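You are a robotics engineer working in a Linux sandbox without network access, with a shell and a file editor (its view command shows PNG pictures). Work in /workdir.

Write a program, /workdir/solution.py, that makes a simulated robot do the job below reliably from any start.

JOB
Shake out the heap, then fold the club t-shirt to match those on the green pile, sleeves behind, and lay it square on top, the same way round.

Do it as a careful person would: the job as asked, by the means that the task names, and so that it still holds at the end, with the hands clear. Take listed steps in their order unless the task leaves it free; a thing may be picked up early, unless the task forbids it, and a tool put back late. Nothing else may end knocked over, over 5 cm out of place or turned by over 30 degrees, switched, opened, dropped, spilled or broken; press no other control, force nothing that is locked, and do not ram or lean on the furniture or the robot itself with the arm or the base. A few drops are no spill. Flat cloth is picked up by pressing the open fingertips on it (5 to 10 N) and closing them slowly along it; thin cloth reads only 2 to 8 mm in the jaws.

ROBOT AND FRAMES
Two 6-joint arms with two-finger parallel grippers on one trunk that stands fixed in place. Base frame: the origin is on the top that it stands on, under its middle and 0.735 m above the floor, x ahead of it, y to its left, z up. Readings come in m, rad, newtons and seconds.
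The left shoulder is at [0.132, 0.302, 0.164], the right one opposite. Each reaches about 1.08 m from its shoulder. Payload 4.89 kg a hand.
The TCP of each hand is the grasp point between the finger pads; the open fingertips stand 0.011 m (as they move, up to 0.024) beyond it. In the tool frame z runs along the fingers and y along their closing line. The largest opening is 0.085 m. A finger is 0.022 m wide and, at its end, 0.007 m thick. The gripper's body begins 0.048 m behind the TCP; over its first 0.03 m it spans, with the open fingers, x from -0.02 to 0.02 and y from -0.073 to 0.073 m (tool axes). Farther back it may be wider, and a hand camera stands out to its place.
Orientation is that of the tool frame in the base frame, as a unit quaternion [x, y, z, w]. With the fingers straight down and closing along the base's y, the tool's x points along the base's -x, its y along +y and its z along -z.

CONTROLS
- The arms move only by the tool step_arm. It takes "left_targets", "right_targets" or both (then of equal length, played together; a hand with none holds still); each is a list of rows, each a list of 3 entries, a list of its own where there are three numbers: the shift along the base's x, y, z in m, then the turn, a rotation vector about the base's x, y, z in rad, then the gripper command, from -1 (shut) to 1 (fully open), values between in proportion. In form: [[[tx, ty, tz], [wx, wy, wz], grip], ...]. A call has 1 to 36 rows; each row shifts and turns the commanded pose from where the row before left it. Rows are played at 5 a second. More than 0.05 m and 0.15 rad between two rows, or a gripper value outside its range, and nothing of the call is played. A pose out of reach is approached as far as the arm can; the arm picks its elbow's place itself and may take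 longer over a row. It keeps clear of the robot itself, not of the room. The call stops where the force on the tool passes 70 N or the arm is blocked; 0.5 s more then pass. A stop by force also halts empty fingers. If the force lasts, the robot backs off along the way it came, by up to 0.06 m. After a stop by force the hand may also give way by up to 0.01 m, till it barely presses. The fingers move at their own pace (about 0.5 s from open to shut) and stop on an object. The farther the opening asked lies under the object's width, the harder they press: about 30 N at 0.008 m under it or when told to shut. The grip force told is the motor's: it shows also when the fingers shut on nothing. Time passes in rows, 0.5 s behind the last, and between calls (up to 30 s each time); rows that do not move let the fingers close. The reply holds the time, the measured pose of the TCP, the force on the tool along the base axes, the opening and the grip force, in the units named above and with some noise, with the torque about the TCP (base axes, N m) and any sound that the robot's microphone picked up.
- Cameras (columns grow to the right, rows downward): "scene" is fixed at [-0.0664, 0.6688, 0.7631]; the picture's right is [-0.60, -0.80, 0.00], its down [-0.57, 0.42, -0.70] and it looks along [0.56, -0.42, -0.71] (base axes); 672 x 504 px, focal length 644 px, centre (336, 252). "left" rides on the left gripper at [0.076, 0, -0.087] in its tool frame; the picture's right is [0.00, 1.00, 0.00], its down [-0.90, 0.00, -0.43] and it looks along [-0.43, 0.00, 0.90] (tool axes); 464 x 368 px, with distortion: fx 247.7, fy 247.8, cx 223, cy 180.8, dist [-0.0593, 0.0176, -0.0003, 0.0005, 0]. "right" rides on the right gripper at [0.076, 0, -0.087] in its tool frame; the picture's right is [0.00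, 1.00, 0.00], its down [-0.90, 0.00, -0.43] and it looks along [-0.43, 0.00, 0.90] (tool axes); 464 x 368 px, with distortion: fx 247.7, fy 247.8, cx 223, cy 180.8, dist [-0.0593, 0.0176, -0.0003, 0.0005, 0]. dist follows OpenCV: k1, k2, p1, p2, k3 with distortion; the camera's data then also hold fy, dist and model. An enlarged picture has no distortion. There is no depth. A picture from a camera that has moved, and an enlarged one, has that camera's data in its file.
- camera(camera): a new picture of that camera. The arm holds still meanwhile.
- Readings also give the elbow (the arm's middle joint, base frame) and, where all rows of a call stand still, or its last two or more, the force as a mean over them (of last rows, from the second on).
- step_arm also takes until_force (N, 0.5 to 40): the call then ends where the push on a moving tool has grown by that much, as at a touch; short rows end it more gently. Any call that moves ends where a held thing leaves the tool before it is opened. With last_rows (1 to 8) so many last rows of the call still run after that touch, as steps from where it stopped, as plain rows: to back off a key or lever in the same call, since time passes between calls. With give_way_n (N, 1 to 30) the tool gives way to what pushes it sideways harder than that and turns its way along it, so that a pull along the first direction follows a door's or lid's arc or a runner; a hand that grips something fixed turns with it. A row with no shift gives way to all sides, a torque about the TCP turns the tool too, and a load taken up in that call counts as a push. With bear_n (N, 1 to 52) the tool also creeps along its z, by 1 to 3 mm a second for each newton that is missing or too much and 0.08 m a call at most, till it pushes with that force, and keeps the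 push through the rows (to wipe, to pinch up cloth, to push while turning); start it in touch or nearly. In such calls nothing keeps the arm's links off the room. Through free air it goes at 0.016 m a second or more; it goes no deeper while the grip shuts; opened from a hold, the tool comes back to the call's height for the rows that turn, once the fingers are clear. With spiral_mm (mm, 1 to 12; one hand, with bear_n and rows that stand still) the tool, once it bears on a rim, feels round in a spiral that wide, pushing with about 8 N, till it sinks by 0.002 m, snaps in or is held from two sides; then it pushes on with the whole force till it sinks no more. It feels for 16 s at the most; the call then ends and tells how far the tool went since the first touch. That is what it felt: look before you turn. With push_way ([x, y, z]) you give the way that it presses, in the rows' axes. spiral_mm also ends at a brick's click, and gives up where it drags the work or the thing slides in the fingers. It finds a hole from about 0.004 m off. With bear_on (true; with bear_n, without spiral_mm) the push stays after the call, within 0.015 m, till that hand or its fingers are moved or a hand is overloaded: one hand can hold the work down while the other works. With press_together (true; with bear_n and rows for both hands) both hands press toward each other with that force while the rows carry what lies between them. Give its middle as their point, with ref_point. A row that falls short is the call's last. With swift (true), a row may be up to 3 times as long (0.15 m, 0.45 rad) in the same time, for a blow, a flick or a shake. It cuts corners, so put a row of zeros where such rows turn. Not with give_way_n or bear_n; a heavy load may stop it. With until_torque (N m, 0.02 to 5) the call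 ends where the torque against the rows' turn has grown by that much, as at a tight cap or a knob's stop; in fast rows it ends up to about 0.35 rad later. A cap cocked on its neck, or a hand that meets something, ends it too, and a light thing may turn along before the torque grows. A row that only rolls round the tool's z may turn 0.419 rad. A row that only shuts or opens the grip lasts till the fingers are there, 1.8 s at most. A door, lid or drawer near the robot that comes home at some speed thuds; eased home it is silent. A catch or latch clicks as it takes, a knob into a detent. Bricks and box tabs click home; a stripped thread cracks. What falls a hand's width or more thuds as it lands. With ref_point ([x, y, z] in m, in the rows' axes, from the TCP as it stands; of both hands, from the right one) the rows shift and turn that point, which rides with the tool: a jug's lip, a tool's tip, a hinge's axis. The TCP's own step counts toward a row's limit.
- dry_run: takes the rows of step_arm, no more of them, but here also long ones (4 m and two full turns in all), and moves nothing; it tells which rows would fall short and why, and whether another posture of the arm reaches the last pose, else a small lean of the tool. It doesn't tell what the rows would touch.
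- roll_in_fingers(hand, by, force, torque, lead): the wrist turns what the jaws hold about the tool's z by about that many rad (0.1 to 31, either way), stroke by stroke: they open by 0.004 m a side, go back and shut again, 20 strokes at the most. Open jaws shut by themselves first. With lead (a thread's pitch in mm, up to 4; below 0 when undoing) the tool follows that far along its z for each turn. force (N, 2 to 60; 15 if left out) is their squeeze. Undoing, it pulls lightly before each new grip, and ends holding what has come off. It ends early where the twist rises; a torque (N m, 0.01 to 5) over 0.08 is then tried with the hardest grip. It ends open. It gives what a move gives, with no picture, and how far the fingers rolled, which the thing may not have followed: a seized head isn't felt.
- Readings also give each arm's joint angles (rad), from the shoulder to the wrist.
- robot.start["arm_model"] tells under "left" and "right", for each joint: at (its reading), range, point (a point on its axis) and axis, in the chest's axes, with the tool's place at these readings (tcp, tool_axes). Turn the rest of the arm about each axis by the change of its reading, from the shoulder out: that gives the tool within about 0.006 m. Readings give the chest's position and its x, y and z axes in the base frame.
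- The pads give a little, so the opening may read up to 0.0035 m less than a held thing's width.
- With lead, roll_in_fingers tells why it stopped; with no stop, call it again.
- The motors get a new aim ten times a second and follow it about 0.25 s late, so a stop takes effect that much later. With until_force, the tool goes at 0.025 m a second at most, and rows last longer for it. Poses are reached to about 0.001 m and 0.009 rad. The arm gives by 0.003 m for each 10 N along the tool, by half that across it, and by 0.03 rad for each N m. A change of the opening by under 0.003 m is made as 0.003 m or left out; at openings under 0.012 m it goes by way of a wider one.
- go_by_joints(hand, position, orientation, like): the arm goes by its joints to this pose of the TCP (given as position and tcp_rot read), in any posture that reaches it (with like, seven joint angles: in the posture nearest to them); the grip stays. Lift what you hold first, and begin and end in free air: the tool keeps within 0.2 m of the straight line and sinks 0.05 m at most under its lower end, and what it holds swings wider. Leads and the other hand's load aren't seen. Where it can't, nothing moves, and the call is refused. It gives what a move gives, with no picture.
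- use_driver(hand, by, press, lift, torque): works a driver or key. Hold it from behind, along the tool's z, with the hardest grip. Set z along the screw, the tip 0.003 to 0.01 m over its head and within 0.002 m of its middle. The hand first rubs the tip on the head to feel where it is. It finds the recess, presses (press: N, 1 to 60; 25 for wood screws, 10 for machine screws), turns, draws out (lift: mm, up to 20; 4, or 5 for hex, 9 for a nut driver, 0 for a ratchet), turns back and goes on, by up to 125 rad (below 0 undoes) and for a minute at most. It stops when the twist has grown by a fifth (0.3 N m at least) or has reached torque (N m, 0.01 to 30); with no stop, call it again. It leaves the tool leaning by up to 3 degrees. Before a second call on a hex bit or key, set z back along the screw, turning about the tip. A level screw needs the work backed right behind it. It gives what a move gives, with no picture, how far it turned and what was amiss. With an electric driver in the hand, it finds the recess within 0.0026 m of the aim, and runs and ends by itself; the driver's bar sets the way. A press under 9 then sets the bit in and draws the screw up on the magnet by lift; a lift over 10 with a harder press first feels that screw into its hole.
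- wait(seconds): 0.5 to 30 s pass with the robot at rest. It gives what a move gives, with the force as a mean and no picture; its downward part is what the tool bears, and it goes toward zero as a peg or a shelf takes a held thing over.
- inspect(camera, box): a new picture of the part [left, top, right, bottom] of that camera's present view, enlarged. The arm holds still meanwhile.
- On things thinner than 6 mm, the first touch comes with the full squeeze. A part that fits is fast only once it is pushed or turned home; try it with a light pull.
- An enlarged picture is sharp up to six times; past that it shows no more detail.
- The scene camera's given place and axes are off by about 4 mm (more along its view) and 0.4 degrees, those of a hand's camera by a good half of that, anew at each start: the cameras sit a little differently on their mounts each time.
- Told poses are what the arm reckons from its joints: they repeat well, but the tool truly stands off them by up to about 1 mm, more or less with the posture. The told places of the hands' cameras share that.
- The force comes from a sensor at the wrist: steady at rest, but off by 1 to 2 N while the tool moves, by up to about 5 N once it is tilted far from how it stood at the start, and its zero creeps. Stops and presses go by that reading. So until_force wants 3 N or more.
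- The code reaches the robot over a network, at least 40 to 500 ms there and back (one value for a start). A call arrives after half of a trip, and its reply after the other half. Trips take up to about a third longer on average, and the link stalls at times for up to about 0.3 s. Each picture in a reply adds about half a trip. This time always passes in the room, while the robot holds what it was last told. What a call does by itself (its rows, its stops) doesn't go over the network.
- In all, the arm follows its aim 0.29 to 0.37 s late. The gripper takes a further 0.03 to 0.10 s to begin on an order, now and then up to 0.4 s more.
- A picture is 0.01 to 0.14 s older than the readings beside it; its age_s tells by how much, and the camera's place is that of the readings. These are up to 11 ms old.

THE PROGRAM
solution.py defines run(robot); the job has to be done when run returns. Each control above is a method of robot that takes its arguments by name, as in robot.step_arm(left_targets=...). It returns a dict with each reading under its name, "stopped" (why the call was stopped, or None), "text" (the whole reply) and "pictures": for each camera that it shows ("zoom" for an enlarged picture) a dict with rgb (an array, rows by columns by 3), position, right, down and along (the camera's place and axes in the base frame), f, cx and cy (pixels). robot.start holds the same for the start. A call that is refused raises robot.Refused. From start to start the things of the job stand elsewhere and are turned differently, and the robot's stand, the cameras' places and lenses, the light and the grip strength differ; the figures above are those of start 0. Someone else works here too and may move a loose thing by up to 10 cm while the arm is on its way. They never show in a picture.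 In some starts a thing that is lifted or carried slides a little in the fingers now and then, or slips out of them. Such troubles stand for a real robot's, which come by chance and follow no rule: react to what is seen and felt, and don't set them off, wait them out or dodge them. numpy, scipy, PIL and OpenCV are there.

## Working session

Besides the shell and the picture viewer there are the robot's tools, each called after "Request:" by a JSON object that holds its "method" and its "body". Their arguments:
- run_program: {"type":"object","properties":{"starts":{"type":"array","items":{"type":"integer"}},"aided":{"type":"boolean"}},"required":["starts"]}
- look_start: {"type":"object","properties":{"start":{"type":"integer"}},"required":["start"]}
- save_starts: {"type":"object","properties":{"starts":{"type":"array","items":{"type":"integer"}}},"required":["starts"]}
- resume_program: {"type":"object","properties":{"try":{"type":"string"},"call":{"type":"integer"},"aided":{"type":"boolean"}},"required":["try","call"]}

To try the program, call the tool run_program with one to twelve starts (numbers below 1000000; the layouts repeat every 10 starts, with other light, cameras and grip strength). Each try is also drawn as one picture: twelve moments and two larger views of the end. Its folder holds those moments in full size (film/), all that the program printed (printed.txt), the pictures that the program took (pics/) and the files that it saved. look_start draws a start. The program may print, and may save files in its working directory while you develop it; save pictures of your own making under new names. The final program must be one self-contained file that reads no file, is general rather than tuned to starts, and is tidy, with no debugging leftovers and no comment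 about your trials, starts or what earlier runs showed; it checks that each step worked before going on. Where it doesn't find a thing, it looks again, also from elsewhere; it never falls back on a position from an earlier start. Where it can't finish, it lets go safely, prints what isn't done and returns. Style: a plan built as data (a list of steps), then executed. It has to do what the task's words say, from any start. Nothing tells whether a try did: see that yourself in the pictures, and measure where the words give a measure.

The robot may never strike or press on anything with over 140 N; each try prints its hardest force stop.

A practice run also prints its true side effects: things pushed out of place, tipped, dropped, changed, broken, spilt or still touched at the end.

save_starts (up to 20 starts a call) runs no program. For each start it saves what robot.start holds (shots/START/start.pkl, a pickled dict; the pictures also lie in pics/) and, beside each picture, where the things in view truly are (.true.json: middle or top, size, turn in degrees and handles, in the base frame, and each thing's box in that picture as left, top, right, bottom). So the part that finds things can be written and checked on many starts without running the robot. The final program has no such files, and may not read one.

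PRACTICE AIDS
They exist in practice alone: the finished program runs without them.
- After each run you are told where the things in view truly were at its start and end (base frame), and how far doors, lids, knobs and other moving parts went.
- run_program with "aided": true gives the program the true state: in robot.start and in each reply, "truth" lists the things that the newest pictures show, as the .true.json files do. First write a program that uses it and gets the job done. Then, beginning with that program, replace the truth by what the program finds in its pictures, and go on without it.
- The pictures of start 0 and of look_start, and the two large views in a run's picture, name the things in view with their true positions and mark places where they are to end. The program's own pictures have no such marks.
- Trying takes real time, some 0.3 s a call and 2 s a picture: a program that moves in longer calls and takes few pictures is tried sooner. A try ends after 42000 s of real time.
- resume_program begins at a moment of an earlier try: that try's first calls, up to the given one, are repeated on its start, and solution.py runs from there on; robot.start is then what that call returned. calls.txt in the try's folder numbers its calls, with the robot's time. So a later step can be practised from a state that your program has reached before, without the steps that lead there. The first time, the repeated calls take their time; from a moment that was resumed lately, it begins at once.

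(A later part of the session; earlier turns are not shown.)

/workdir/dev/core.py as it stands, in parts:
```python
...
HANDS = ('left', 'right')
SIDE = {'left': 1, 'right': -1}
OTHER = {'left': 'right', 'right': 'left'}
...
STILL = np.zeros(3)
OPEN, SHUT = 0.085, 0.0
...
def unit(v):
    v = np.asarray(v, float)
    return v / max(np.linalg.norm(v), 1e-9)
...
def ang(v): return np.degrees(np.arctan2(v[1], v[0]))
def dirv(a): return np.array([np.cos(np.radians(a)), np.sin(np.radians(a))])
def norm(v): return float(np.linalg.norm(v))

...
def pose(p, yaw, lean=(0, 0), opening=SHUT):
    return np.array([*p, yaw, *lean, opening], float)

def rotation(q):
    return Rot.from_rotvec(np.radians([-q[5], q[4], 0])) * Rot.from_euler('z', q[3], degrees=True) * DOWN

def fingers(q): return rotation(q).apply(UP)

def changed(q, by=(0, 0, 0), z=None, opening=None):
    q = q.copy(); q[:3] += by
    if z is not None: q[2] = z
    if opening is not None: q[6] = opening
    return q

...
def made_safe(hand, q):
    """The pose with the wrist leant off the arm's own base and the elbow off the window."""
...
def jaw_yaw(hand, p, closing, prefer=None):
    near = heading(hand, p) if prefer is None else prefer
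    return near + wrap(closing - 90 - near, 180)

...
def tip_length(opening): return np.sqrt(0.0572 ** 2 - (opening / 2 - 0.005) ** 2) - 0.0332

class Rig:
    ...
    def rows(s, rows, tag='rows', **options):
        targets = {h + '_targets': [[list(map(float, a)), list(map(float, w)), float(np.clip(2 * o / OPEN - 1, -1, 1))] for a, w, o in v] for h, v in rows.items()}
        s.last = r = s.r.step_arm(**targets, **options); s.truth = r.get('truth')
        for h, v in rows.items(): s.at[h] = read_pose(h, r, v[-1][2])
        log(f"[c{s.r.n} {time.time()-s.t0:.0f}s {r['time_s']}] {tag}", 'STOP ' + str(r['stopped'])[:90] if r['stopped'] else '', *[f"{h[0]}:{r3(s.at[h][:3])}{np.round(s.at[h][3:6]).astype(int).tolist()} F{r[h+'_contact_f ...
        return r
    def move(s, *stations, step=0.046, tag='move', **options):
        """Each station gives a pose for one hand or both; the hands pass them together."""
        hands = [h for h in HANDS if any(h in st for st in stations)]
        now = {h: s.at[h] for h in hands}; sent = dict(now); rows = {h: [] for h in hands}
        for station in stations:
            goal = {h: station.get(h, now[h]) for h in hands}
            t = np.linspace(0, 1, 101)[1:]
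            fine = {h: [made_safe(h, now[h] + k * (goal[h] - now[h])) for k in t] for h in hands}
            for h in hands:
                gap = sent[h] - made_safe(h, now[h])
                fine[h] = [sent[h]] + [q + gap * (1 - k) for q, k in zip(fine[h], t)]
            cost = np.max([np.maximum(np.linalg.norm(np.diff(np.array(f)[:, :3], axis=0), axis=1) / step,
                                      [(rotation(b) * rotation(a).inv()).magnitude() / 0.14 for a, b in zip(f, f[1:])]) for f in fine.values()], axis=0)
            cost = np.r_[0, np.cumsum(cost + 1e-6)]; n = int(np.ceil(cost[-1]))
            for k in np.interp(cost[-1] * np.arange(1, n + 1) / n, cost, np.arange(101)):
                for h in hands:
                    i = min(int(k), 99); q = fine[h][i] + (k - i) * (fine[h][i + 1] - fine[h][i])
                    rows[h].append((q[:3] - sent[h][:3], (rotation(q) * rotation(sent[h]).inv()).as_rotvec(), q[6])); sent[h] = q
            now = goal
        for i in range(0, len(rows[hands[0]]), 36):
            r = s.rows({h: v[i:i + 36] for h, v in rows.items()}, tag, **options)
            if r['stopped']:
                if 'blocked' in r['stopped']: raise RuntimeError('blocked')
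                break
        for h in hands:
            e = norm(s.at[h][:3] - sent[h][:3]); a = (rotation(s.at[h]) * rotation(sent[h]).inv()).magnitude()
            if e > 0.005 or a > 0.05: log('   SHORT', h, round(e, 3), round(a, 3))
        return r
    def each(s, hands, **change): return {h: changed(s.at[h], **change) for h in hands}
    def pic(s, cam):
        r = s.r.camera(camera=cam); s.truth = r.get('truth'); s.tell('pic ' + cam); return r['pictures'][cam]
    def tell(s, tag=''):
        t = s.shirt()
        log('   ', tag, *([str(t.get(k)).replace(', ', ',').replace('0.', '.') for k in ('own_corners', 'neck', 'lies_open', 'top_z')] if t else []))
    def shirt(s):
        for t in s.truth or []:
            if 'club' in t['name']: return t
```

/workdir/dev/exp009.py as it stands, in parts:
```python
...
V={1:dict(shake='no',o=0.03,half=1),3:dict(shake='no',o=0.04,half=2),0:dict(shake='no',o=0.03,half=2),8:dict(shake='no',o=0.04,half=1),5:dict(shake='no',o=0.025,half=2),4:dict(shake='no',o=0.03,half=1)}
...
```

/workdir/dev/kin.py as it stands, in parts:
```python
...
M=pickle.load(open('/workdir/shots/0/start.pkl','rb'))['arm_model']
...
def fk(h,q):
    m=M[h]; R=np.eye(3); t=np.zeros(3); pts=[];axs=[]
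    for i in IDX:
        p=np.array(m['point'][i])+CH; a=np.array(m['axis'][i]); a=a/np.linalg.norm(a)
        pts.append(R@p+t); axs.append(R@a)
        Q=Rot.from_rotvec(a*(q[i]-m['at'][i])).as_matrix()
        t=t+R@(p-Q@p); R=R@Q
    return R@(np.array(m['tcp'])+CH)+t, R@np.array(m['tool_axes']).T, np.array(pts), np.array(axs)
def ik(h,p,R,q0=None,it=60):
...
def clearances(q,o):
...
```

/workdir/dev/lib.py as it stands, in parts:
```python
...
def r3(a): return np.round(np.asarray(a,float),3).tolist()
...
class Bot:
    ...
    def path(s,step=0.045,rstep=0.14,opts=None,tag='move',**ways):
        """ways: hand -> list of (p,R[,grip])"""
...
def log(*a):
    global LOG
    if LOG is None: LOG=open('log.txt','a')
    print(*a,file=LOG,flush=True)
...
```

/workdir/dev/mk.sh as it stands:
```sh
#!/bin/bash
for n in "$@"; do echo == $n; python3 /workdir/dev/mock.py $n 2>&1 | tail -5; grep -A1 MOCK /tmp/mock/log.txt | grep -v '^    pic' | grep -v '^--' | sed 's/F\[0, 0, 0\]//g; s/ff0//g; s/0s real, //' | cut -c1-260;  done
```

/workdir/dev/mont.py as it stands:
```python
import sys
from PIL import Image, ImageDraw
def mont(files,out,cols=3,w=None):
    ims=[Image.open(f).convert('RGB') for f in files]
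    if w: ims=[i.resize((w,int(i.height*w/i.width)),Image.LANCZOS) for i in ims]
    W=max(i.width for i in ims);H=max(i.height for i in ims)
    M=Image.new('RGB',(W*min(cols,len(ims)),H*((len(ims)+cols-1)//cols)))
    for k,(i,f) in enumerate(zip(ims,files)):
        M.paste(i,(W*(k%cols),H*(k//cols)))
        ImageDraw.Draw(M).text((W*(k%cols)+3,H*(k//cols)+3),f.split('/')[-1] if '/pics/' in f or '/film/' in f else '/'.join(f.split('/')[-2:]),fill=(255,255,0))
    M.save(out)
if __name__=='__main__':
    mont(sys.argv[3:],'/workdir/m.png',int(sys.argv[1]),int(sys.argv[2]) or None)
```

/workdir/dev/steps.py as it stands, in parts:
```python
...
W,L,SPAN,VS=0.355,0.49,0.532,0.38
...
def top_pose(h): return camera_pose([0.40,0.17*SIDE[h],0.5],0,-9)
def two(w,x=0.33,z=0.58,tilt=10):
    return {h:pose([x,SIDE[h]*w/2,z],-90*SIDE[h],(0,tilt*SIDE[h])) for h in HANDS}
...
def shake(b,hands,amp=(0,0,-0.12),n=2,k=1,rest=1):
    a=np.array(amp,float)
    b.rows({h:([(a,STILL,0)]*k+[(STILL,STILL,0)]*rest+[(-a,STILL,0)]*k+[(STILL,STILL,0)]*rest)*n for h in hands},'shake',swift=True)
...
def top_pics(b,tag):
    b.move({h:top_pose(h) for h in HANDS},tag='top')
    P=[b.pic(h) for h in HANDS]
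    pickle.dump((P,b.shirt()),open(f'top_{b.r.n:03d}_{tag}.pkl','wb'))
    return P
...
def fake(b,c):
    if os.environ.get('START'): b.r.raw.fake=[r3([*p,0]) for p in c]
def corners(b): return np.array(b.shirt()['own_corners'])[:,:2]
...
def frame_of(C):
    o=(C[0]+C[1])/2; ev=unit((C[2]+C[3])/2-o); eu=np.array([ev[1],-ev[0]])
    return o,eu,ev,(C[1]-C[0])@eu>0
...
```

```bash
cd /workdir; python3 - <<'E'
import re
s=open('dev/core.py').read()
s=s.replace("if e > 0.005 or a > 0.05: log('   SHORT', h, round(e, 3), round(a, 3))","if e > 0.005 or a > 0.05: log('   SHORT', h, round(e, 3), round(a, 3), r['text'][:420] if e > 0.02 else '')")
open('dev/core.py','w').write(s)
E
cat > dev/s2.py <<'E'
from steps import *
def tipped(h,p,yaw,lean=(0,0),opening=SHUT):
    q=made_safe(h,pose(p,yaw,lean,opening)); return changed(q,-tip_length(max(opening,0.01))*fingers(q))
def tip_of(q): return q[:3]+0.024*fingers(q)
def grab(b,G,force=7,n=5,z=0.003,high=0.14):
    """G: hand -> dict(at: inner finger's place, out, op, yaw, lean)"""
    low={h:tipped(h,[*(g['at']+g['out']*g['op']/2),z+0.005],g['yaw'],g.get('lean',(0,0)),g['op']) for h,g in G.items()}
    b.move(*([{h:changed(q,z=high) for h,q in low.items()}] if high else []),{h:changed(q,(0,0,0.03)) for h,q in low.items()},low,tag='down')
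    b.rows({h:[(STILL,STILL,g['op'])]*3+[(np.r_[-g['out']*g['op']/2,0]/n,STILL,g['op']*(1-(i+1)/n)) for i in range(n)] for h,g in G.items()},'press',bear_n=force)
    b.tell('pinched')
def arc(b,G,end,lean=45,lift=0.6,zend=0.012,drag=0,tag='fold',lean0=None):
    way=[]
    for t in np.linspace(0,1,13)[0 if drag else 1:]:
        s={}
        for h,g in G.items():
            a=g['at']+g['out']*drag; d=(end[h]+g['out']*drag-a)/2; l0=np.array(g.get('lean0',g.get('lean',(0,0))),float); l1=np.array(g.get('lean',(0,0)))-g['out']*g.get('end',lean)
            s[h]=tipped(h,[*(a+d*(1-np.cos(np.pi*t))),0.006+max(lift*norm(d),0.025)*np.sin(np.pi*t)+zend*t],g['yaw'],l0+(l1-l0)*t)
        way.append(s)
    b.move(*way,tag=tag,step=0.035); b.tell(tag)
def release(b,away,o=0.04,back=0.035,high=0.11):
    st=[]
    for k,z in ((0,0),(0,0),(0,0),(0.6,0.004),(1,0.02),(1.2,high)):
        st.append({h:changed(b.at[h],np.r_[k*back*a,z]-k*0.02*fingers(b.at[h]),opening=o) for h,a in away.items()})
    b.move(*st,tag='letgo')
FH,FS=0.094,0.108
def landing(u,v): return 2*(FH+(FS-FH)*v/L)-u-0.008
def flip(b,C,mh=0.029,ms=0.042):
    o,eu,ev,_=frame_of(C); out=eu*np.sign(eu[0]); k=int(C[1][0]>C[0][0]); hh='left' if ev[1]<0 else 'right'; hs=OTHER[hh]
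    ev=unit(unit(C[3-k]-C[k])*0.39-0.0885*out); out=np.array([ev[1],-ev[0]]); out*=np.sign(out[0])
    G={hh:dict(at=C[k]-mh*out+0.014*ev,out=out,op=mh+0.007),hs:dict(at=C[3-k]-ms*out,out=out,op=ms+0.007)}
    for h,g in G.items(): g['yaw']=jaw_yaw(h,g['at'],ang(out),-90*SIDE[h])
    grab(b,G)
    w=0.377; c=(G['left']['at']+G['right']['at'])/2
    b.move(b.each(HANDS,by=(-0.02,0,0.1)),two(w-0.01,0.38,0.35,0),two(w+0.015)); b.tell('up')
    shake(b,HANDS,(0.08,0,-0.05),2,1,1)
    s=-SIDE[hh]; ev=dirv(s*99); eu=dirv(s*9); th=np.array([0.125,-0.154*s]); o=th+(W/2-mh)*eu-0.014*ev
    U={hh:W/2-mh,hs:SPAN/2-ms}; V={hh:0.014,hs:VS}
    G={h:dict(at=o-U[h]*eu+V[h]*ev,out=-eu,yaw=s*9-90*SIDE[h],lean0=-15*eu) for h in HANDS}
    b.move(two(w,0.54,0.5,0),two(w,0.54,0.10,0),two(w,0.45,0.06,0),{h:tipped(h,[*g['at'],0.008],g['yaw'],g['lean0']) for h,g in G.items()},tag='lay'); b.tell('laid')
    b.pic('scene')
    m={hh:mh,hs:ms}
    arc(b,G,{h:o-(landing(U[h]+m[h],V[h])+m[h])*eu+V[h]*ev for h in HANDS},lean=30)
    b.pic('scene'); release(b,{h:eu for h in HANDS})
    fake(b,[o-W/2*eu,o+W/2*eu,o+SPAN/2*eu+VS*ev,o-SPAN/2*eu+VS*ev]); return hh
def far_frame(C,k):
    ev=unit(C[3-k]-C[k]); a=ang(ev); a+=np.sign(a)*13.1; ev=dirv(a); eu=np.array([ev[1],-ev[0]]); eu*=np.sign(eu[0])
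    return C[k]-W/2*eu,eu,ev
def far_fold(b,C,mh=0.029,ms=0.036,lean=45):
    k=int(C[1][0]>C[0][0]); o,eu,ev=far_frame(C,k); hh='left' if ev[1]<0 else 'right'; hs=OTHER[hh]; log('frame',r3(o),ang(ev))
    G={hh:dict(at=C[k]-mh*eu+0.014*ev,out=eu,op=mh+0.007),hs:dict(at=C[3-k]-ms*eu,out=eu,op=ms+0.007)}
    for h,g in G.items(): g['yaw']=jaw_yaw(h,g['at'],ang(eu),-90*SIDE[h])
    grab(b,G)
    arc(b,G,{hh:o+(landing(W/2,0)+mh)*eu+0.014*ev,hs:o+(landing(SPAN/2,VS)+ms)*eu+VS*ev},lean=lean)
    b.pic('scene'); release(b,{h:-eu for h in HANDS})
    return o,eu,ev
def half_fold(b,o,eu,ev,m=0.032,ve=0.468,drag=0.09,lean=35):
    hh='left' if ev[1]<0 else 'right'; hs=OTHER[hh]
    G={hh:dict(at=o+0.068*eu+m*ev,out=-ev,op=m+0.008,lean=20*eu),hs:dict(at=o-0.068*eu+m*ev,out=-ev,op=m+0.008,lean=-4*eu,end=15)}
    for h,g in G.items(): g['yaw']=jaw_yaw(h,g['at'],ang(ev),0)
    grab(b,G,z=0.006)
    arc(b,G,{h:g['at']+(ve-2*m)*ev for h,g in G.items()},lean=lean,zend=0.02,drag=drag,tag='half')
    b.pic('scene'); release(b,{h:ev for h in HANDS},back=0.02)
    b.move({hh:top_pose(hh)},tag='top')
E
cat > solution.py <<'E'
import sys; sys.path.insert(0,'/workdir/dev')
from s2 import *
def run(robot):
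    b=Rig(robot); fake(b,[[.404,.141],[.113,.161],[-.031,-.21],[.464,-.217]])
    if os.environ.get('START'): b.move({h:top_pose(h) for h in HANDS})
    if not b.shirt(): b.pic('left')
    flip(b,corners(b)); top_pics(b,'near')
    o,eu,ev=far_fold(b,corners(b)); top_pics(b,'far')
    half_fold(b,o,eu,ev); top_pics(b,'half')
    print('real',round(time.time()-b.t0),'calls',b.r.n)
E
bash dev/mk.sh 0; cut -c1-200 /tmp/mock/log.txt | grep -v '^    '
```

```text
== 0
real 5 calls 30
   MOCK near {'left.w2-upper': 0.014}
[c6 1s 21.2] lay  l:[.119,.155,.031][-99,-15,2] F[0,0,0] o.004 r:[-.013,-.195,.031][81,-15,2] F[0,0,0] o.004
   MOCK near {'L.cam-R.box': 0.004}
[c22 4s 53.8] down  l:[.346,.121,.032][-9,20,-3] F[0,0,0] o.04 r:[.203,.144,.033][-9,-4,1] F[0,0,0] o.04
   MOCK left err 0.739 jump 1.75
   MOCK near {'left.upper-table': -0.05, 'left.elbow-table': -0.057, 'left.fore-table': -0.2, 'left.w1-table': -0.2, 'left.w2-table': -0.2, 'left.hand-table': -0.219, 'left.cam-table': -0.057, 'left.box-table': -0.058}
[c26 5s 65.0] letgo  l:[.295,-.199,.087][-180,-151,-90] F[0,0,0] o.04 r:[.148,-.21,.184][-9,11,13] F[0,0,0] o.04
   MOCK left err 0.000 jump 0.42
   MOCK near {'left.upper-table': 0.004, 'left.upper-bracket': -0.023, 'left.elbow-table': -0.003, 'left.elbow-bracket': -0.02, 'left.fore-table': -0.187, 'left.w1-table': -0.187, 'left.w2-table': -0.188, 'left.hand-table': -0.206, 'left.cam-table': -0.042, 'l
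[c27 5s 72.4] top  l:[.413,.17,.385][0,35,0] F[0,0,0] o.085
[c1 0s 2.4] move  l:[.413,.17,.385][0,35,0] F[0,0,0] o.085 r:[.413,-.17,.385][0,35,0] F[0,0,0] o.085
[c2 0s 6.4] down  l:[.392,.128,.031][-94,0,0] F[0,0,0] o.036 r:[.447,-.216,.029][86,0,0] F[0,0,0] o.049
[c3 0s 8.8] press  l:[.374,.129,.03][-94,0,0] F[0,0,0] o.004 r:[.422,-.214,.029][86,0,0] F[0,0,0] o.004
[c4 1s 12.4] move  l:[.33,.196,.58][-90,0,10] F[0,0,0] o.004 r:[.33,-.196,.58][90,0,-10] F[0,0,0] o.004
[c5 1s 14.8] shake  l:[.33,.196,.58][-90,0,10] F[0,0,0] o.004 r:[.33,-.196,.58][90,0,-10] F[0,0,0] o.004
   MOCK near {'left.w2-upper': 0.014}
[c6 1s 21.2] lay  l:[.119,.155,.031][-99,-15,2] F[0,0,0] o.004 r:[-.013,-.195,.031][81,-15,2] F[0,0,0] o.004
[c8 2s 26.0] fold  l:[.252,.134,.039][-99,30,-5] F[0,0,0] o.004 r:[.248,-.236,.039][81,30,-5] F[0,0,0] o.004
[c10 2s 28.8] letgo  l:[.305,.125,.17][-99,30,-5] F[0,0,0] o.04 r:[.302,-.245,.17][81,30,-5] F[0,0,0] o.04
[c11 2s 32.2] top  l:[.413,.17,.385][0,34,0] F[0,0,0] o.085 r:[.413,-.17,.385][0,34,0] F[0,0,0] o.085
frame [0.274, 0.145] -98.98298254020594
[c14 2s 37.2] down  l:[.436,.105,.031][-99,0,0] F[0,0,0] o.036 r:[.463,-.27,.03][81,0,0] F[0,0,0] o.043
[c15 2s 39.6] press  l:[.418,.108,.03][-99,0,0] F[0,0,0] o.004 r:[.441,-.266,.03][81,0,0] F[0,0,0] o.004
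[c16 3s 42.8] fold  l:[.286,.129,.035][-99,-43,5] F[0,0,0] o.004 r:[.174,-.216,.036][81,-32,26] F[0,0,0] o.004
[c18 3s 45.6] letgo  l:[.228,.137,.162][-99,-40,0] F[0,0,0] o.04 r:[.121,-.199,.164][81,-32,26] F[0,0,0] o.04
[c19 3s 49.6] top  l:[.413,.17,.385][0,34,0] F[0,0,0] o.085 r:[.413,-.17,.385][0,34,0] F[0,0,0] o.085
   MOCK near {'L.cam-R.box': 0.004}
[c22 4s 53.8] down  l:[.346,.121,.032][-9,20,-3] F[0,0,0] o.04 r:[.203,.144,.033][-9,-4,1] F[0,0,0] o.04
[c23 4s 56.2] press  l:[.343,.101,.032][-9,20,-3] F[0,0,0] o.004 r:[.2,.124,.033][-9,-4,1] F[0,0,0] o.004
[c24 4s 62.2] half  l:[.292,-.222,.044][-9,14,-38] F[0,0,0] o.004 r:[.152,-.186,.05][-9,-1,0] F[0,0,0] o.004
   MOCK left err 0.739 jump 1.75
   MOCK near {'left.upper-table': -0.05, 'left.elbow-table': -0.057, 'left.fore-table': -0.2, 'left.w1-table': -0.2, 'left.w2-table': -0.2, 'left.hand-table': -0.219, 'left.cam-table': -0.057, 'left.b
[c26 5s 65.0] letgo  l:[.295,-.199,.087][-180,-151,-90] F[0,0,0] o.04 r:[.148,-.21,.184][-9,11,13] F[0,0,0] o.04
   SHORT left 0.105 2.436 chest axes
   MOCK left err 0.000 jump 0.42
   MOCK near {'left.upper-table': 0.004, 'left.upper-bracket': -0.023, 'left.elbow-table': -0.003, 'left.elbow-bracket': -0.02, 'left.fore-table': -0.187, 'left.w1-table': -0.187, 'left.w2-table': -0.
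[c27 5s 72.4] top  l:[.413,.17,.385][0,35,0] F[0,0,0] o.085
[c28 5s 74.8] top  l:[.413,.17,.385][0,35,0] F[0,0,0] o.085 r:[.413,-.17,.385][0,34,0] F[0,0,0] o.085
```

```bash
cd /workdir; python3 - <<'E'
s=open('dev/s2.py').read()
s=s.replace("v/L)-u-0.008","v/L)-u+0.008").replace("drag=0.09,lean=35","drag=0.10,lean=18").replace("lean=20*eu)","lean=22*eu)").replace("lean=-4*eu,end=15","lean=-5*eu,end=15").replace("o+0.068*eu","o+0.072*eu").replace("o-0.068*eu","o-0.072*eu")
open('dev/s2.py','w').write(s)
E
bash dev/mk.sh 0
```

```text
== 0
real 5 calls 30
   MOCK near {'left.w2-upper': 0.014}
[c6 1s 21.2] lay  l:[.119,.155,.031][-99,-15,2] F[0,0,0] o.004 r:[-.013,-.195,.031][81,-15,2] F[0,0,0] o.004
```

Request:
{"method": "resume_program", "body": {"try": "011_start0", "call": 49, "aided": true}}

```text
start 0: the program crashed; ended at 210 s after 23 calls; force stops 0; side effects: club tee is still touched; picture: runs/012_start0/film.png
truly, at the start (base frame, m): green club t-shirt middle [0.289, 0.454, 0.03], its own corners (two of the hem, then the upper outer ends) [[0.24, 0.516, 0.002], [0.264, 0.437, 0.005], [0.229, 0.392, 0.001], [0.298, 0.558, 0.001]], the middle of its top edge [0.354, 0.375, 0.009], 17% lying open
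truly, at the end (base frame, m): green club t-shirt middle [0.244, -0.035, 0.008], its own corners (two of the hem, then the upper outer ends) [[0.226, 0.199, 0.024], [0.289, 0.194, 0.019], [0.261, -0.16, 0.046], [0.252, -0.169, 0.005]], the middle of its top edge [0.242, -0.247, 0.002], 47% lying open
Traceback (most recent call last):
  File "solution.py", line 9, in run
    half_fold(b,o,eu,ev); top_pics(b,'half')
    ~~~~~~~~~^^^^^^^^^^^
  File "/workdir/dev/s2.py", line 61, in half_fold
    arc(b,G,{h:g['at']+(ve-2*m)*ev for h,g in G.items()},lean=lean,zend=0.02,drag=drag,tag='half')
    ~~~^^^^^^^^^^^^^^^^^^^^^^^^^^^^^^^^^^^^^^^^^^^^^^^^^^^^^^^^^^^^^^^^^^^^^^^^^^^^^^^^^^^^^^^^^^^
  File "/workdir/dev/s2.py", line 19, in arc
    b.move(*way,tag=tag,step=0.035); b.tell(tag)
    ~~~~~~^^^^^^^^^^^^^^^^^^^^^^^^^
  File "/workdir/dev/core.py", line 122, in move
    if 'blocked' in r['stopped']: raise RuntimeError('blocked')
                                  ^^^^^^^^^^^^^^^^^^^^^^^^^^^^^
RuntimeError: blocked
```

```bash
cd /workdir; cut -c1-250 runs/012_start0/log.txt; tail -5 runs/012_start0/calls.txt; ls runs/012_start0/pics | grep png; python3 dev/tops.py 0.0012 2 runs/012_start0/top_*.pkl; cp m.png m1.png;  python3 dev/mont.py 2 0 $(ls runs/012_start0/pics/*_scene.png | tail -4)
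```

```text
[c1 30s 154.7] down  l:[.392,.127,.032][-94,0,0] F[.0,-.5,.2] o.0364 r:[.446,-.216,.028][87,0,0] F[.5,.4,.6] o.0496
[c2 50s 157.3] press  l:[.376,.128,.026][-94,0,0] F[2.1,-.2,7.6] o.0032 r:[.423,-.214,.026][86,0,0] F[2.3,.0,7.1] o.0041
    pinched [[.378,.145,.009],[.107,.167,.02],[-.03,-.211,.008],[.424,-.214,.001]] [.193,-.302,.002] .92 .022
[c3 88s 161.3] move  l:[.327,.196,.577][-90,0,10] F[-.2,-1.7,-.8] o.0032 r:[.328,-.196,.577][90,0,-10] F[-1.2,1.7,-1.0] o.0041
    up [[.328,.209,.557],[.319,.221,.243],[.297,-.051,.078],[.329,-.192,.552]] [.332,-.197,.297] .11 .572
[c4 109s 163.9] shake  l:[.328,.196,.577][-90,0,10] F[.5,-1.1,-.6] o.0032 r:[.328,-.197,.577][90,0,-10] F[.0,.8,-.3] o.0041
[c5 164s 170.4] lay  l:[.164,.16,.036][-98,-13,2] F[-.7,-.4,.6] o.0032 r:[.029,-.195,.035][82,-14,4] F[1.3,.8,-.1] o.0041
   SHORT left 0.046 0.041 time_s: 170.4
left_position: [0.164, 0.1596, 0.0361]
left_tcp_rot: [0.75, 0.652, 0.072, 0.086]
left_contact_force: [-0.7, -0.4, 0.6]
left_ft_torque: [0.02, -0.03, 0.02]
left_opening: 0.0032
left_finger_force: 26.0
left_joint angles: [0.822, -0.244, 0.0, 2.78, 2.714, 1.707, -0.901]
left_elbow: [-0.015, 0.4911, 0.5758]
left hand out of reach, approached as far as the arm can: row 27 (row 27: the arm would meet the robo
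   SHORT right 0.042 0.04 time_s: 170.4
left_position: [0.164, 0.1596, 0.0361]
left_tcp_rot: [0.75, 0.652, 0.072, 0.086]
left_contact_force: [-0.7, -0.4, 0.6]
left_ft_torque: [0.02, -0.03, 0.02]
left_opening: 0.0032
left_finger_force: 26.0
left_joint angles: [0.822, -0.244, 0.0, 2.78, 2.714, 1.707, -0.901]
left_elbow: [-0.015, 0.4911, 0.5758]
left hand out of reach, approached as far as the arm can: row 27 (row 27: the arm would meet the robo
    laid [[.171,.175,.019],[.459,.147,.01],[.474,-.229,-.063],[.037,-.196,.011]] [.259,-.302,.002] .91 .03
    pic scene [[.171,.175,.019],[.459,.147,.01],[.482,-.228,-.062],[.037,-.196,.011]] [.259,-.302,.002] .92 .03
[c7 219s 175.6] fold  l:[.236,.137,.039][-99,29,-4] F[.6,-.9,.9] o.0028 r:[.233,-.233,.038][81,30,-5] F[.0,-.5,.0] o.0041
    fold [[.23,.154,.023],[.427,.139,.01],[.477,-.239,-.024],[.221,-.23,.016]] [.22,-.308,.002] .75 .033
    pic scene [[.23,.154,.023],[.427,.139,.01],[.477,-.239,-.024],[.221,-.23,.016]] [.22,-.308,.002] .75 .033
[c9 238s 178.9] letgo  l:[.29,.128,.169][-99,29,-4] F[.1,-.8,.5] o.04 r:[.285,-.241,.17][81,29,-5] F[-.1,-1.0,-.4] o.04
[c10 240s 182.4] top  l:[.413,.17,.385][0,35,0] F[1.4,.4,1.1] o.0853 r:[.414,-.17,.386][0,34,0] F[.8,-.5,.2] o.0853
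    pic left [[.24,.156,.015],[.427,.139,.01],[.477,-.239,-.024],[.23,-.233,.009]] [.22,-.308,.002] .76 .025
    pic right [[.24,.156,.015],[.427,.139,.01],[.477,-.239,-.024],[.23,-.233,.009]] [.22,-.308,.002] .76 .025
frame [0.25, 0.156] -95.56493627667187
[c13 246s 187.2] down  l:[.414,.126,.03][-96,0,0] F[.4,-.1,.6] o.0356 r:[.463,-.237,.029][84,0,0] F[.2,.4,.3] o.0428
[c14 267s 189.7] press  l:[.397,.127,.026][-96,0,0] F[2.3,-1.6,4.9] o.0036 r:[.442,-.235,.026][84,0,0] F[1.6,-.8,7.1] o.0013
    pinched [[.244,.157,.014],[.399,.142,.007],[.474,-.244,.005],[.238,-.234,.009]] [.228,-.309,.002] .74 .025
[c15 306s 193.5] fold  l:[.28,.139,.033][-96,-43,2] F[-1.6,-.6,-.4] o.0036 r:[.189,-.212,.034][84,-31,24] F[1.0,1.8,-.6] o.0008
    fold [[.242,.158,.014],[.295,.154,.021],[.214,-.22,.046],[.239,-.233,.005]] [.227,-.31,.002] .5 .053
    pic scene [[.242,.158,.014],[.294,.154,.02],[.213,-.22,.046],[.239,-.233,.005]] [.227,-.31,.002] .5 .054
[c17 334s 196.5] letgo  l:[.221,.144,.161][-95,-40,-2] F[-1.8,.2,.1] o.0405 r:[.134,-.199,.162][85,-31,24] F[.8,1.7,-1.4] o.04
[c18 338s 200.8] top  l:[.414,.169,.385][0,35,0] F[1.0,.4,-.1] o.0853 r:[.414,-.171,.385][0,35,0] F[.7,-.8,.3] o.0827
    pic left [[.237,.157,.014],[.281,.152,.019],[.242,-.224,.046],[.233,-.232,.005]] [.218,-.31,.002] .5 .046
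    pic right [[.237,.157,.014],[.281,.152,.019],[.242,-.224,.046],[.233,-.232,.005]] [.218,-.31,.002] .5 .046
[c21 345s 205.2] down  l:[.329,.136,.032][-5,22,-2] F[1.2,-.9,1.4] o.0405 r:[.175,.152,.033][-6,-5,0] F[-.7,1.0,.7] o.0405
[c22 373s 208.3] press  l:[.326,.117,.029][-5,22,-2] F[1.2,1.9,7.4] o.0032 r:[.174,.133,.029][-6,-5,0] F[.8,3.0,6.2] o.0036
    pinched [[.222,.154,.025],[.282,.148,.02],[.244,-.222,.046],[.235,-.23,.005]] [.22,-.308,.002] .49 .046
[c23 395s 210.2] half STOP stopped in row 4 (left hand): the arm was blocked (arm near the other arm); the commanded  l:[.331,.163,.03][-6,22,-2] F[.0,.7,3.0] o.0032 r:[.179,.178,.029][-6,-5,1] F[.1,1.5,1.4] o.0036
68 201.0 s camera
69 201.4 s camera
70 205.2 s step_arm
71 208.3 s step_arm
72 210.2 s step_arm
067_right.png
076_scene.png
078_scene.png
081_left.png
082_right.png
087_scene.png
090_left.png
091_right.png
```

View /workdir/m1.png

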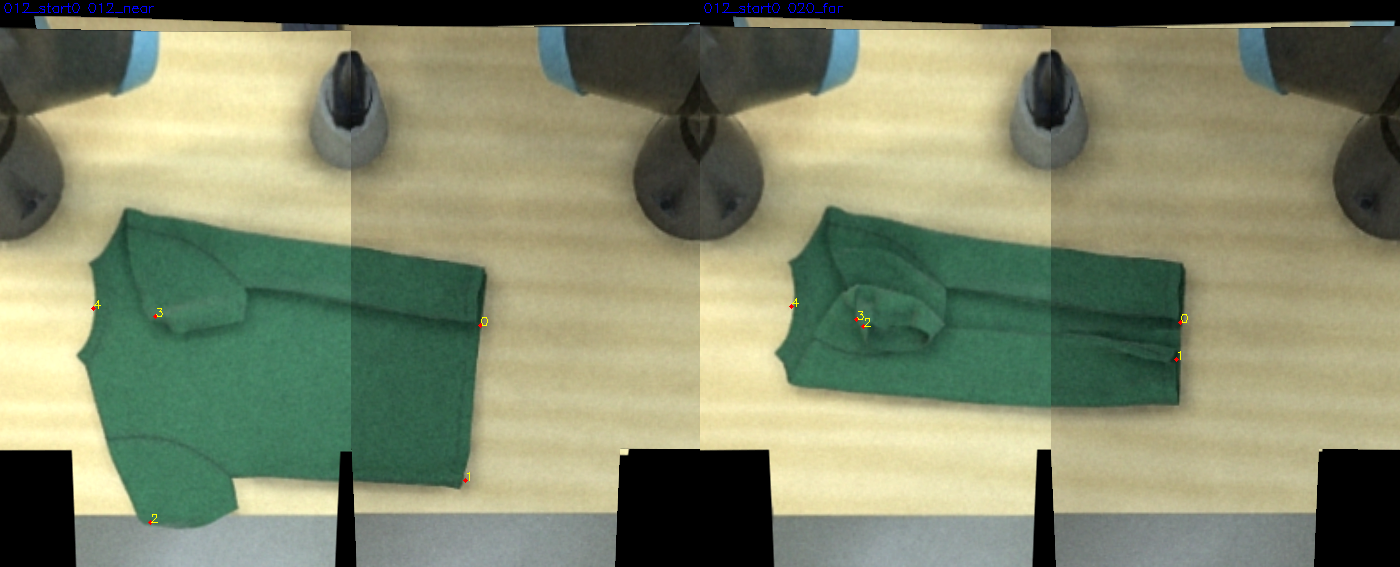

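View /workdir/runs/012_start0/film.png

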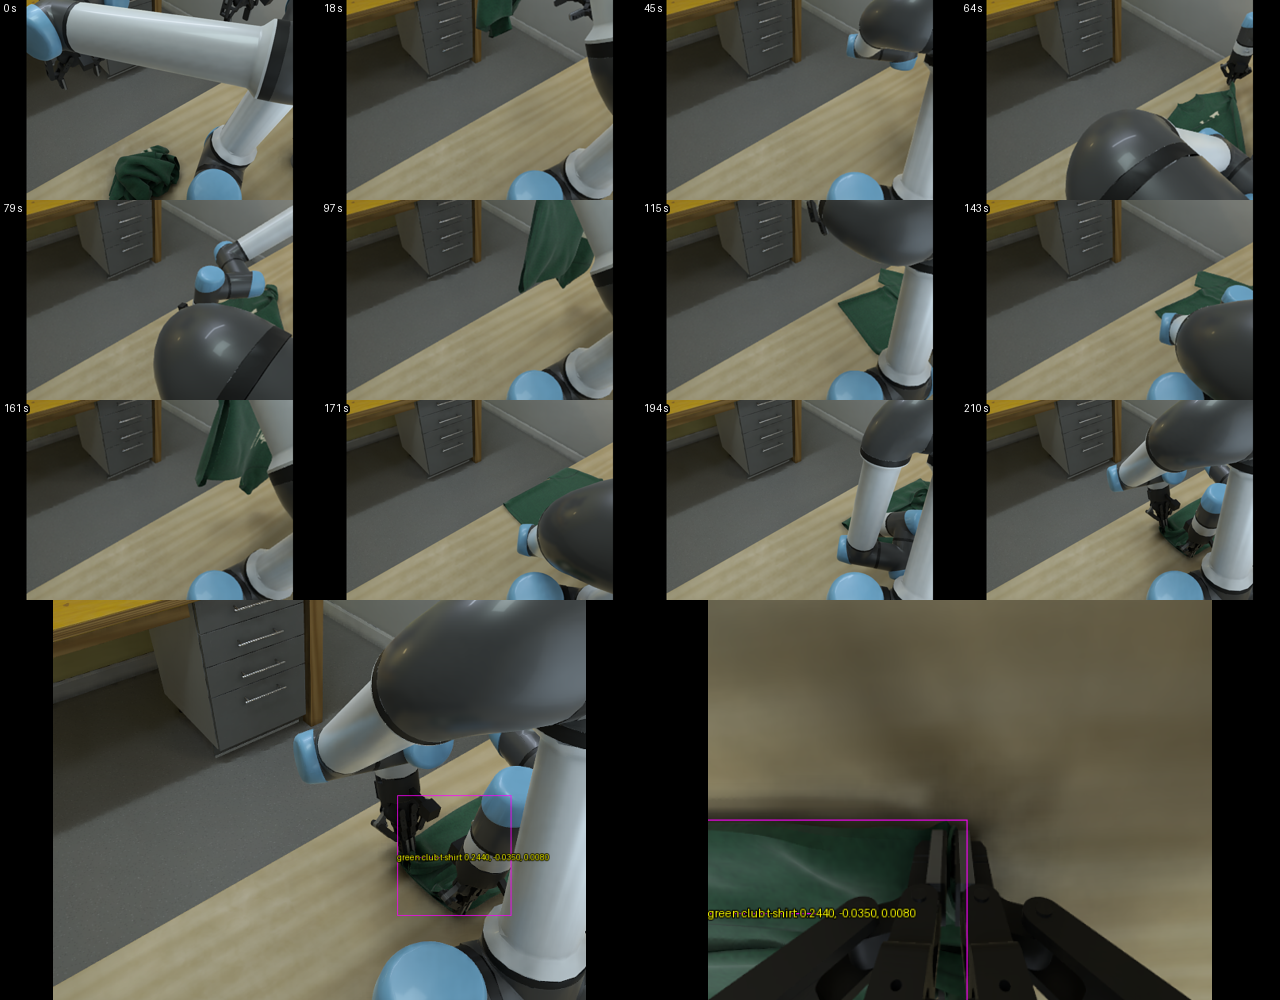

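```bash
cd /workdir; cat > /tmp/cal.py <<'E'
import sys; sys.path.insert(0,'/workdir/dev')
from core import *
from kin import *
def conf(h,q,q0=None):
    qq=np.array(M[h]['at'],float); P,Q,_,_=fk(h,qq); a=pose(P,0)
    for t in np.linspace(0,1,30):
        s=a+t*(q-a); s[2]+=0.15*np.sin(np.pi*t); qq,e=ik(h,s[:3],rotation(s),qq)
    return qq
def show(tag,l,r,o=0.004,n=4):
    c=clearances(dict(left=conf('left',l),right=conf('right',r)),dict(left=o,right=o))
    print(tag,[(k,round(float(v),3)) for k,v in sorted(c.items(),key=lambda kv:kv[1]) if 'table' not in k][:n])
if __name__=='__main__':
    show('lay stop',pose([.164,.16,.036],-98,(-13,2)),pose([.029,-.195,.035],82,(-14,4)))
    show('lay next',pose([.12,.155,.031],-99,(-15,2)),pose([-.013,-.195,.031],81,(-15,2)))
    show('lay ok',pose([.116,.154,.036],-112,(0,0)),pose([-.033,-.226,.036],68,(-4,8)))
    show('side pinch ok',pose([.109,.134,.032],-95,(0,0)),pose([.004,-.242,.031],84,(-5,16)),0.025)
    show('half ok',pose([.329,.136,.032],-5,(22,-2)),pose([.175,.152,.033],-6,(-5,0)),0.04)
    show('half stop',pose([.331,.163,.03],-6,(22,-2)),pose([.179,.178,.029],-6,(-5,1)))
    show('half next',pose([.333,.19,.03],-6,(22,-2)),pose([.182,.205,.029],-6,(-5,1)))
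    show('s3 stop',pose([.353,.193,.055],-6,(22,-3)),pose([.19,.215,.028],-6,(-5,1)))
    show('s5 ok',pose([.33,.183,.03],-5,(22,-2)),pose([.176,.197,.029],-5,(-5,0)))
    show('s5 end',pose([.303,-.204,.048],-5,(22,-10)),pose([.138,-.186,.05],-5,(-3,1)))
    show('farfold',pose([.28,.139,.033],-96,(-43,2)),pose([.189,-.212,.034],84,(-31,24)))
    show('farletgo',pose([.221,.144,.161],-95,(-40,-2)),pose([.134,-.199,.162],85,(-31,24)),0.04)
    show('pocket',pose([-.053,.188,.03],8),pose([.224,.224,.03],188),0.045)
    show('diag',pose([-.075,.211,.041],-48),pose([.319,-.225,.04],132))
E
python3 /tmp/cal.py; grep -h -B1 -A3 'SHORT\|blocked' runs/011_start{1,8,4,3}/log.txt | grep '^\[c\|SHORT' | cut -c1-260
```

```text
lay stop [('left.w2-upper', 0.018), ('left.w2-shoulder', 0.022), ('right.w2-upper', 0.03), ('right.elbow-windowshelf', 0.036)]
lay next [('left.w2-upper', 0.015), ('left.w2-shoulder', 0.019), ('right.w2-upper', 0.038), ('right.w2-shoulder', 0.045)]
lay ok [('right.cam-shoulder', 0.029), ('right.elbow-windowshelf', 0.038), ('right.w2-upper', 0.039), ('right.cam-upper', 0.039)]
side pinch ok [('right.cam-shoulder', 0.016), ('right.elbow-windowshelf', 0.022), ('right.cam-upper', 0.032), ('right.upper-windowshelf', 0.037)]
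half ok [('L.cam-R.box', 0.035), ('L.cam-R.hand', 0.057), ('L.shoulder-R.cam', 0.06), ('left.hand-fore', 0.072)]
half stop [('L.cam-R.box', 0.033), ('L.shoulder-R.cam', 0.035), ('L.upper-R.cam', 0.052), ('L.upper-R.hand', 0.055)]
half next [('L.shoulder-R.cam', 0.012), ('L.upper-R.cam', 0.027), ('L.cam-R.box', 0.032), ('L.upper-R.hand', 0.038)]
s3 stop [('L.shoulder-R.cam', 0.012), ('L.upper-R.cam', 0.026), ('L.upper-R.hand', 0.041), ('L.upper-R.w2', 0.045)]
s5 ok [('L.shoulder-R.cam', 0.017), ('L.upper-R.cam', 0.033), ('L.cam-R.box', 0.034), ('L.upper-R.hand', 0.042)]
s5 end [('right.elbow-windowshelf', 0.032), ('right.elbow-window', 0.034), ('right.w2-upper', 0.034), ('right.upper-windowshelf', 0.037)]
farfold [('right.cam-fore', 0.028), ('left.cam-fore', 0.033), ('left.w2-shoulder', 0.034), ('left.w2-upper', 0.037)]
farletgo [('right.elbow-windowshelf', 0.022), ('left.cam-fore', 0.023), ('right.upper-windowshelf', 0.037), ('right.cam-fore', 0.045)]
pocket [('left.w2-upper', 0.03), ('left.w2-shoulder', 0.038), ('left.hand-fore', 0.073), ('right.hand-fore', 0.073)]
diag [('left.elbow-window', -0.11), ('left.fore-window', -0.093), ('left.upper-window', -0.048), ('left.knuckle-upper', -0.031)]
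[c24 564s 63.5] down  l:[.277,-.124,.181][-110,3,3] F[-3.0,3.4,-7.7] o.0473 r:[.246,-.217,.176][53,3,-4] F[3.8,-3.9,8.0] o.0473
   SHORT left 0.159 0.236
   SHORT right 0.148 0.125
[c25 581s 65.8] press  l:[.277,-.125,.171][-110,3,4] F[-2.6,3.7,1.6] o.0 r:[.245,-.217,.168][52,4,-3] F[3.1,-31.0,-.8] o.0
[c26 590s 66.8] move  l:[.276,-.124,.186][-110,3,3] F[-1.1,3.8,-9.6] o.0 r:[.245,-.217,.182][53,3,-4] F[1.3,-31.3,9.0] o.0
   SHORT left 0.494 0.365
   SHORT right 0.41 0.666
[c27 616s 70.3] move  l:[.331,.164,.584][-89,2,7] F[.2,-.3,-.2] o.0 r:[.328,-.166,.576][91,-2,-5] F[.3,-.5,.2] o.0
   SHORT left 0.008 0.058
   SHORT right 0.005 0.093
[c28 634s 72.6] stretch  l:[.331,.204,.584][-89,2,7] F[-.1,-1.2,-.1] o.0 r:[.329,-.206,.577][91,-2,-5] F[.8,.5,.1] o.0
[c29 641s 73.6] move  l:[.33,.199,.58][-90,0,10] F[.3,-.1,.3] o.0 r:[.33,-.199,.581][90,0,-10] F[.4,-.3,.5] o.0
[c37 814s 93.9] down  l:[.281,-.154,.178][-100,3,3] F[-.9,3.7,-2.8] o.0473 r:[.264,-.249,.177][66,3,-4] F[2.0,-3.9,2.9] o.048
   SHORT left 0.155 0.176
   SHORT right 0.148 0.125
[c38 847s 97.3] press  l:[.28,-.154,.163][-100,2,4] F[-1.8,29.8,2.0] o.0 r:[.262,-.249,.162][66,3,-4] F[2.4,-3.1,-1.1] o.0
[c39 863s 99.0] move  l:[.288,-.141,.274][-99,2,1] F[-2.7,2.4,-7.8] o.0 r:[.265,-.242,.269][67,5,-3] F[2.8,-21.2,7.5] o.0
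   SHORT left 0.439 0.228
   SHORT right 0.326 0.443
[c40 893s 102.2] move  l:[.331,.166,.584][-89,1,8] F[.0,-1.1,-.2] o.0 r:[.328,-.167,.577][91,-1,-7] F[.5,-.2,.1] o.0
   SHORT left 0.006 0.037
   SHORT right 0.005 0.062
[c41 913s 104.5] stretch  l:[.331,.206,.583][-89,1,8] F[-.3,-1.0,-.1] o.0 r:[.328,-.207,.577][90,-1,-7] F[.1,.3,.7] o.0
[c42 921s 105.5] move  l:[.33,.201,.58][-90,0,10] F[.0,-.2,.1] o.0 r:[.33,-.2,.581][90,0,-10] F[.5,.0,.1] o.0
[c50 1069s 125.2] down STOP stopped in row 8 (right hand): the force on the tool passed its limit at 90 N (the reading l:[.311,-.05,.239][1,13,5] F[-.9,.2,-.5] o.0468 r:[.32,-.174,.238][0,12,-5] F[.3,-.7,-.2] o.0464
   SHORT left 0.261 0.242
   SHORT right 0.214 0.235
[c51 1087s 127.7] press  r:[.32,-.159,.231][0,12,-4] F[.1,-.9,.0] o.0 l:[.308,-.036,.226][1,13,3] F[-.2,-.6,.2] o.0
[c52 1101s 129.3] fold STOP stopped in row 4 (right hand): the force on the tool passed its limit at 89 N (the reading l:[.292,-.064,.165][2,9,9] F[-.6,-.2,-.3] o.0 r:[.306,-.167,.172][0,9,-8] F[-.1,-.2,-.1] o.0
   SHORT left 0.136 0.406
   SHORT right 0.159 0.679
[c54 1126s 131.7] letgo  l:[.293,-.034,.285][1,9,7] F[-.6,11.2,-.8] o.0248 r:[.306,-.143,.293][0,9,-7] F[1.0,-12.1,-.2] o.0244
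[c55 1150s 133.6] top  l:[.413,.167,.385][0,34,-1] F[-1.3,-.2,.2] o.0848 r:[.414,-.168,.384][0,34,1] F[.6,-1.4,-1.3] o.0852
[c60 1293s 143.2] fold  l:[-.066,.108,.07][0,0,-10] F[.5,.7,-.4] o.004 r:[.256,.085,.042][0,0,-12] F[.7,.4,.7] o.0019
   SHORT left 0.097 0.342
   SHORT right 0.028 0.309
[c62 1308s 145.0] letgo  l:[-.066,.108,.071][0,1,-10] F[.4,.4,.1] o.0248 r:[.256,.072,.056][0,0,-13] F[.3,.4,.5] o.0252
   SHORT left 0.122 0.002
   SHORT right 0.106 0.004
[c63 1327s 148.3] top  l:[.413,.169,.385][0,34,0] F[-.9,.3,.0] o.0852 r:[.413,-.17,.386][0,34,0] F[.6,-1.4,-1.0] o.0852
[c68 1430s 159.5] fold  l:[.062,-.016,.145][90,-5,0] F[.7,-.4,.1] o.0065
   SHORT left 0.151 0.06
[c70 1444s 161.2] letgo  l:[.062,-.016,.146][90,-5,0] F[.9,-.3,.2] o.0256
   SHORT left 0.122 0.005
[c71 1450s 162.1] top  r:[.414,-.17,.386][0,35,0] F[.4,-1.2,-1.1] o.0852
[c72 1473s 165.4] top  l:[.412,.17,.386][0,34,0] F[-1.4,.2,-.1] o.0852 r:[.414,-.17,.386][0,35,0] F[.7,-1.1,-.6] o.0852
[c78 1547s 176.3] down  l:[-.022,.061,.193][-77,2,0] F[.1,-.2,.5] o.0631
   SHORT left 0.189 0.239
[c79 1556s 177.6] press  l:[-.022,.061,.188][-77,2,0] F[.2,-.1,.5] o.0604
[c80 1568s 179.3] carry  l:[-.022,.06,.187][-77,2,0] F[-.1,.0,.6] o.0
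   SHORT left 0.697 3.044
[c82 1593s 182.6] drape  l:[.052,.31,.212][-4,4,-37] F[.3,.9,.7] o.0
[c83 1599s 183.5] drape  l:[.052,.31,.212][-4,4,-37] F[.4,1.0,.6] o.0
   SHORT left 0.358 2.149
[c85 1617s 185.8] letgo  l:[.028,.302,.332][-4,4,-37] F[.7,1.2,.6] o.04
[c86 1652s 190.6] move  l:[.141,.72,.3][10,25,0] F[.0,-.3,.3] o.0852
[c31 742s 85.0] down  l:[.267,-.105,.181][-106,3,4] F[-6.3,35.9,-6.5] o.0472 r:[.243,-.195,.176][57,2,-6] F[6.8,-35.6,6.7] o.0476
   SHORT left 0.159 0.236
   SHORT right 0.147 0.136
[c32 770s 88.3] press  l:[.266,-.106,.162][-106,3,5] F[-5.8,33.7,.7] o.0 r:[.241,-.196,.158][57,2,-5] F[6.0,-33.9,-.6] o.0
[c33 784s 89.5] move STOP stopped in row 2 (left hand): the arm was blocked (hand on the other arm); the commanded p l:[.266,-.107,.171][-106,3,6] F[-.3,.1,-.4] o.0 r:[.24,-.196,.168][57,3,-6] F[.1,-.4,-.3] o.0
[c24 491s 62.8] down  l:[.07,.179,.213][-50,16,-9] F[.5,-.4,.3] o.0533 r:[.085,.061,.209][90,7,0] F[-.9,-.2,.2] o.054
   SHORT left 0.21 0.411
   SHORT right 0.212 0.453
[c25 494s 66.4] press  l:[.067,.18,.2][-50,16,-9] F[.0,-.3,.8] o.0 r:[.083,.061,.191][90,7,0] F[-.2,-.1,.5] o.0
[c26 496s 67.7] move  l:[.067,.18,.25][-50,16,-9] F[-.6,.3,.2] o.0 r:[.083,.061,.26][90,7,0] F[-1.2,-.1,.5] o.0
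   SHORT left 0.422 0.837
   SHORT right 0.466 0.216
[c27 499s 71.0] move  l:[.33,.17,.58][-90,0,9] F[-.4,-.9,-.6] o.0 r:[.329,-.17,.579][90,0,-10] F[-.5,.1,.0] o.0
[c28 502s 73.4] stretch  l:[.33,.21,.58][-90,0,9] F[-.2,-1.7,.6] o.0 r:[.33,-.21,.58][90,0,-10] F[-.2,.5,.4] o.0
[c68 1071s 172.3] fold  l:[.353,.193,.055][-6,22,-3] F[-1.5,-.2,.0] o.0036 r:[.19,.215,.028][-6,-5,1] F[-.4,-.7,2.3] o.0032
   SHORT left 0.379 0.124
   SHORT right 0.384 0.078
[c70 1088s 174.8] letgo  l:[.351,.169,.175][-6,22,-3] F[-.4,-.3,-.1] o.0248 r:[.187,.19,.147][-6,-5,1] F[-.7,-.1,-.1] o.0256
[c71 1089s 176.6] top  l:[.413,.171,.385][0,34,0] F[-1.1,-.4,-.5] o.085
```

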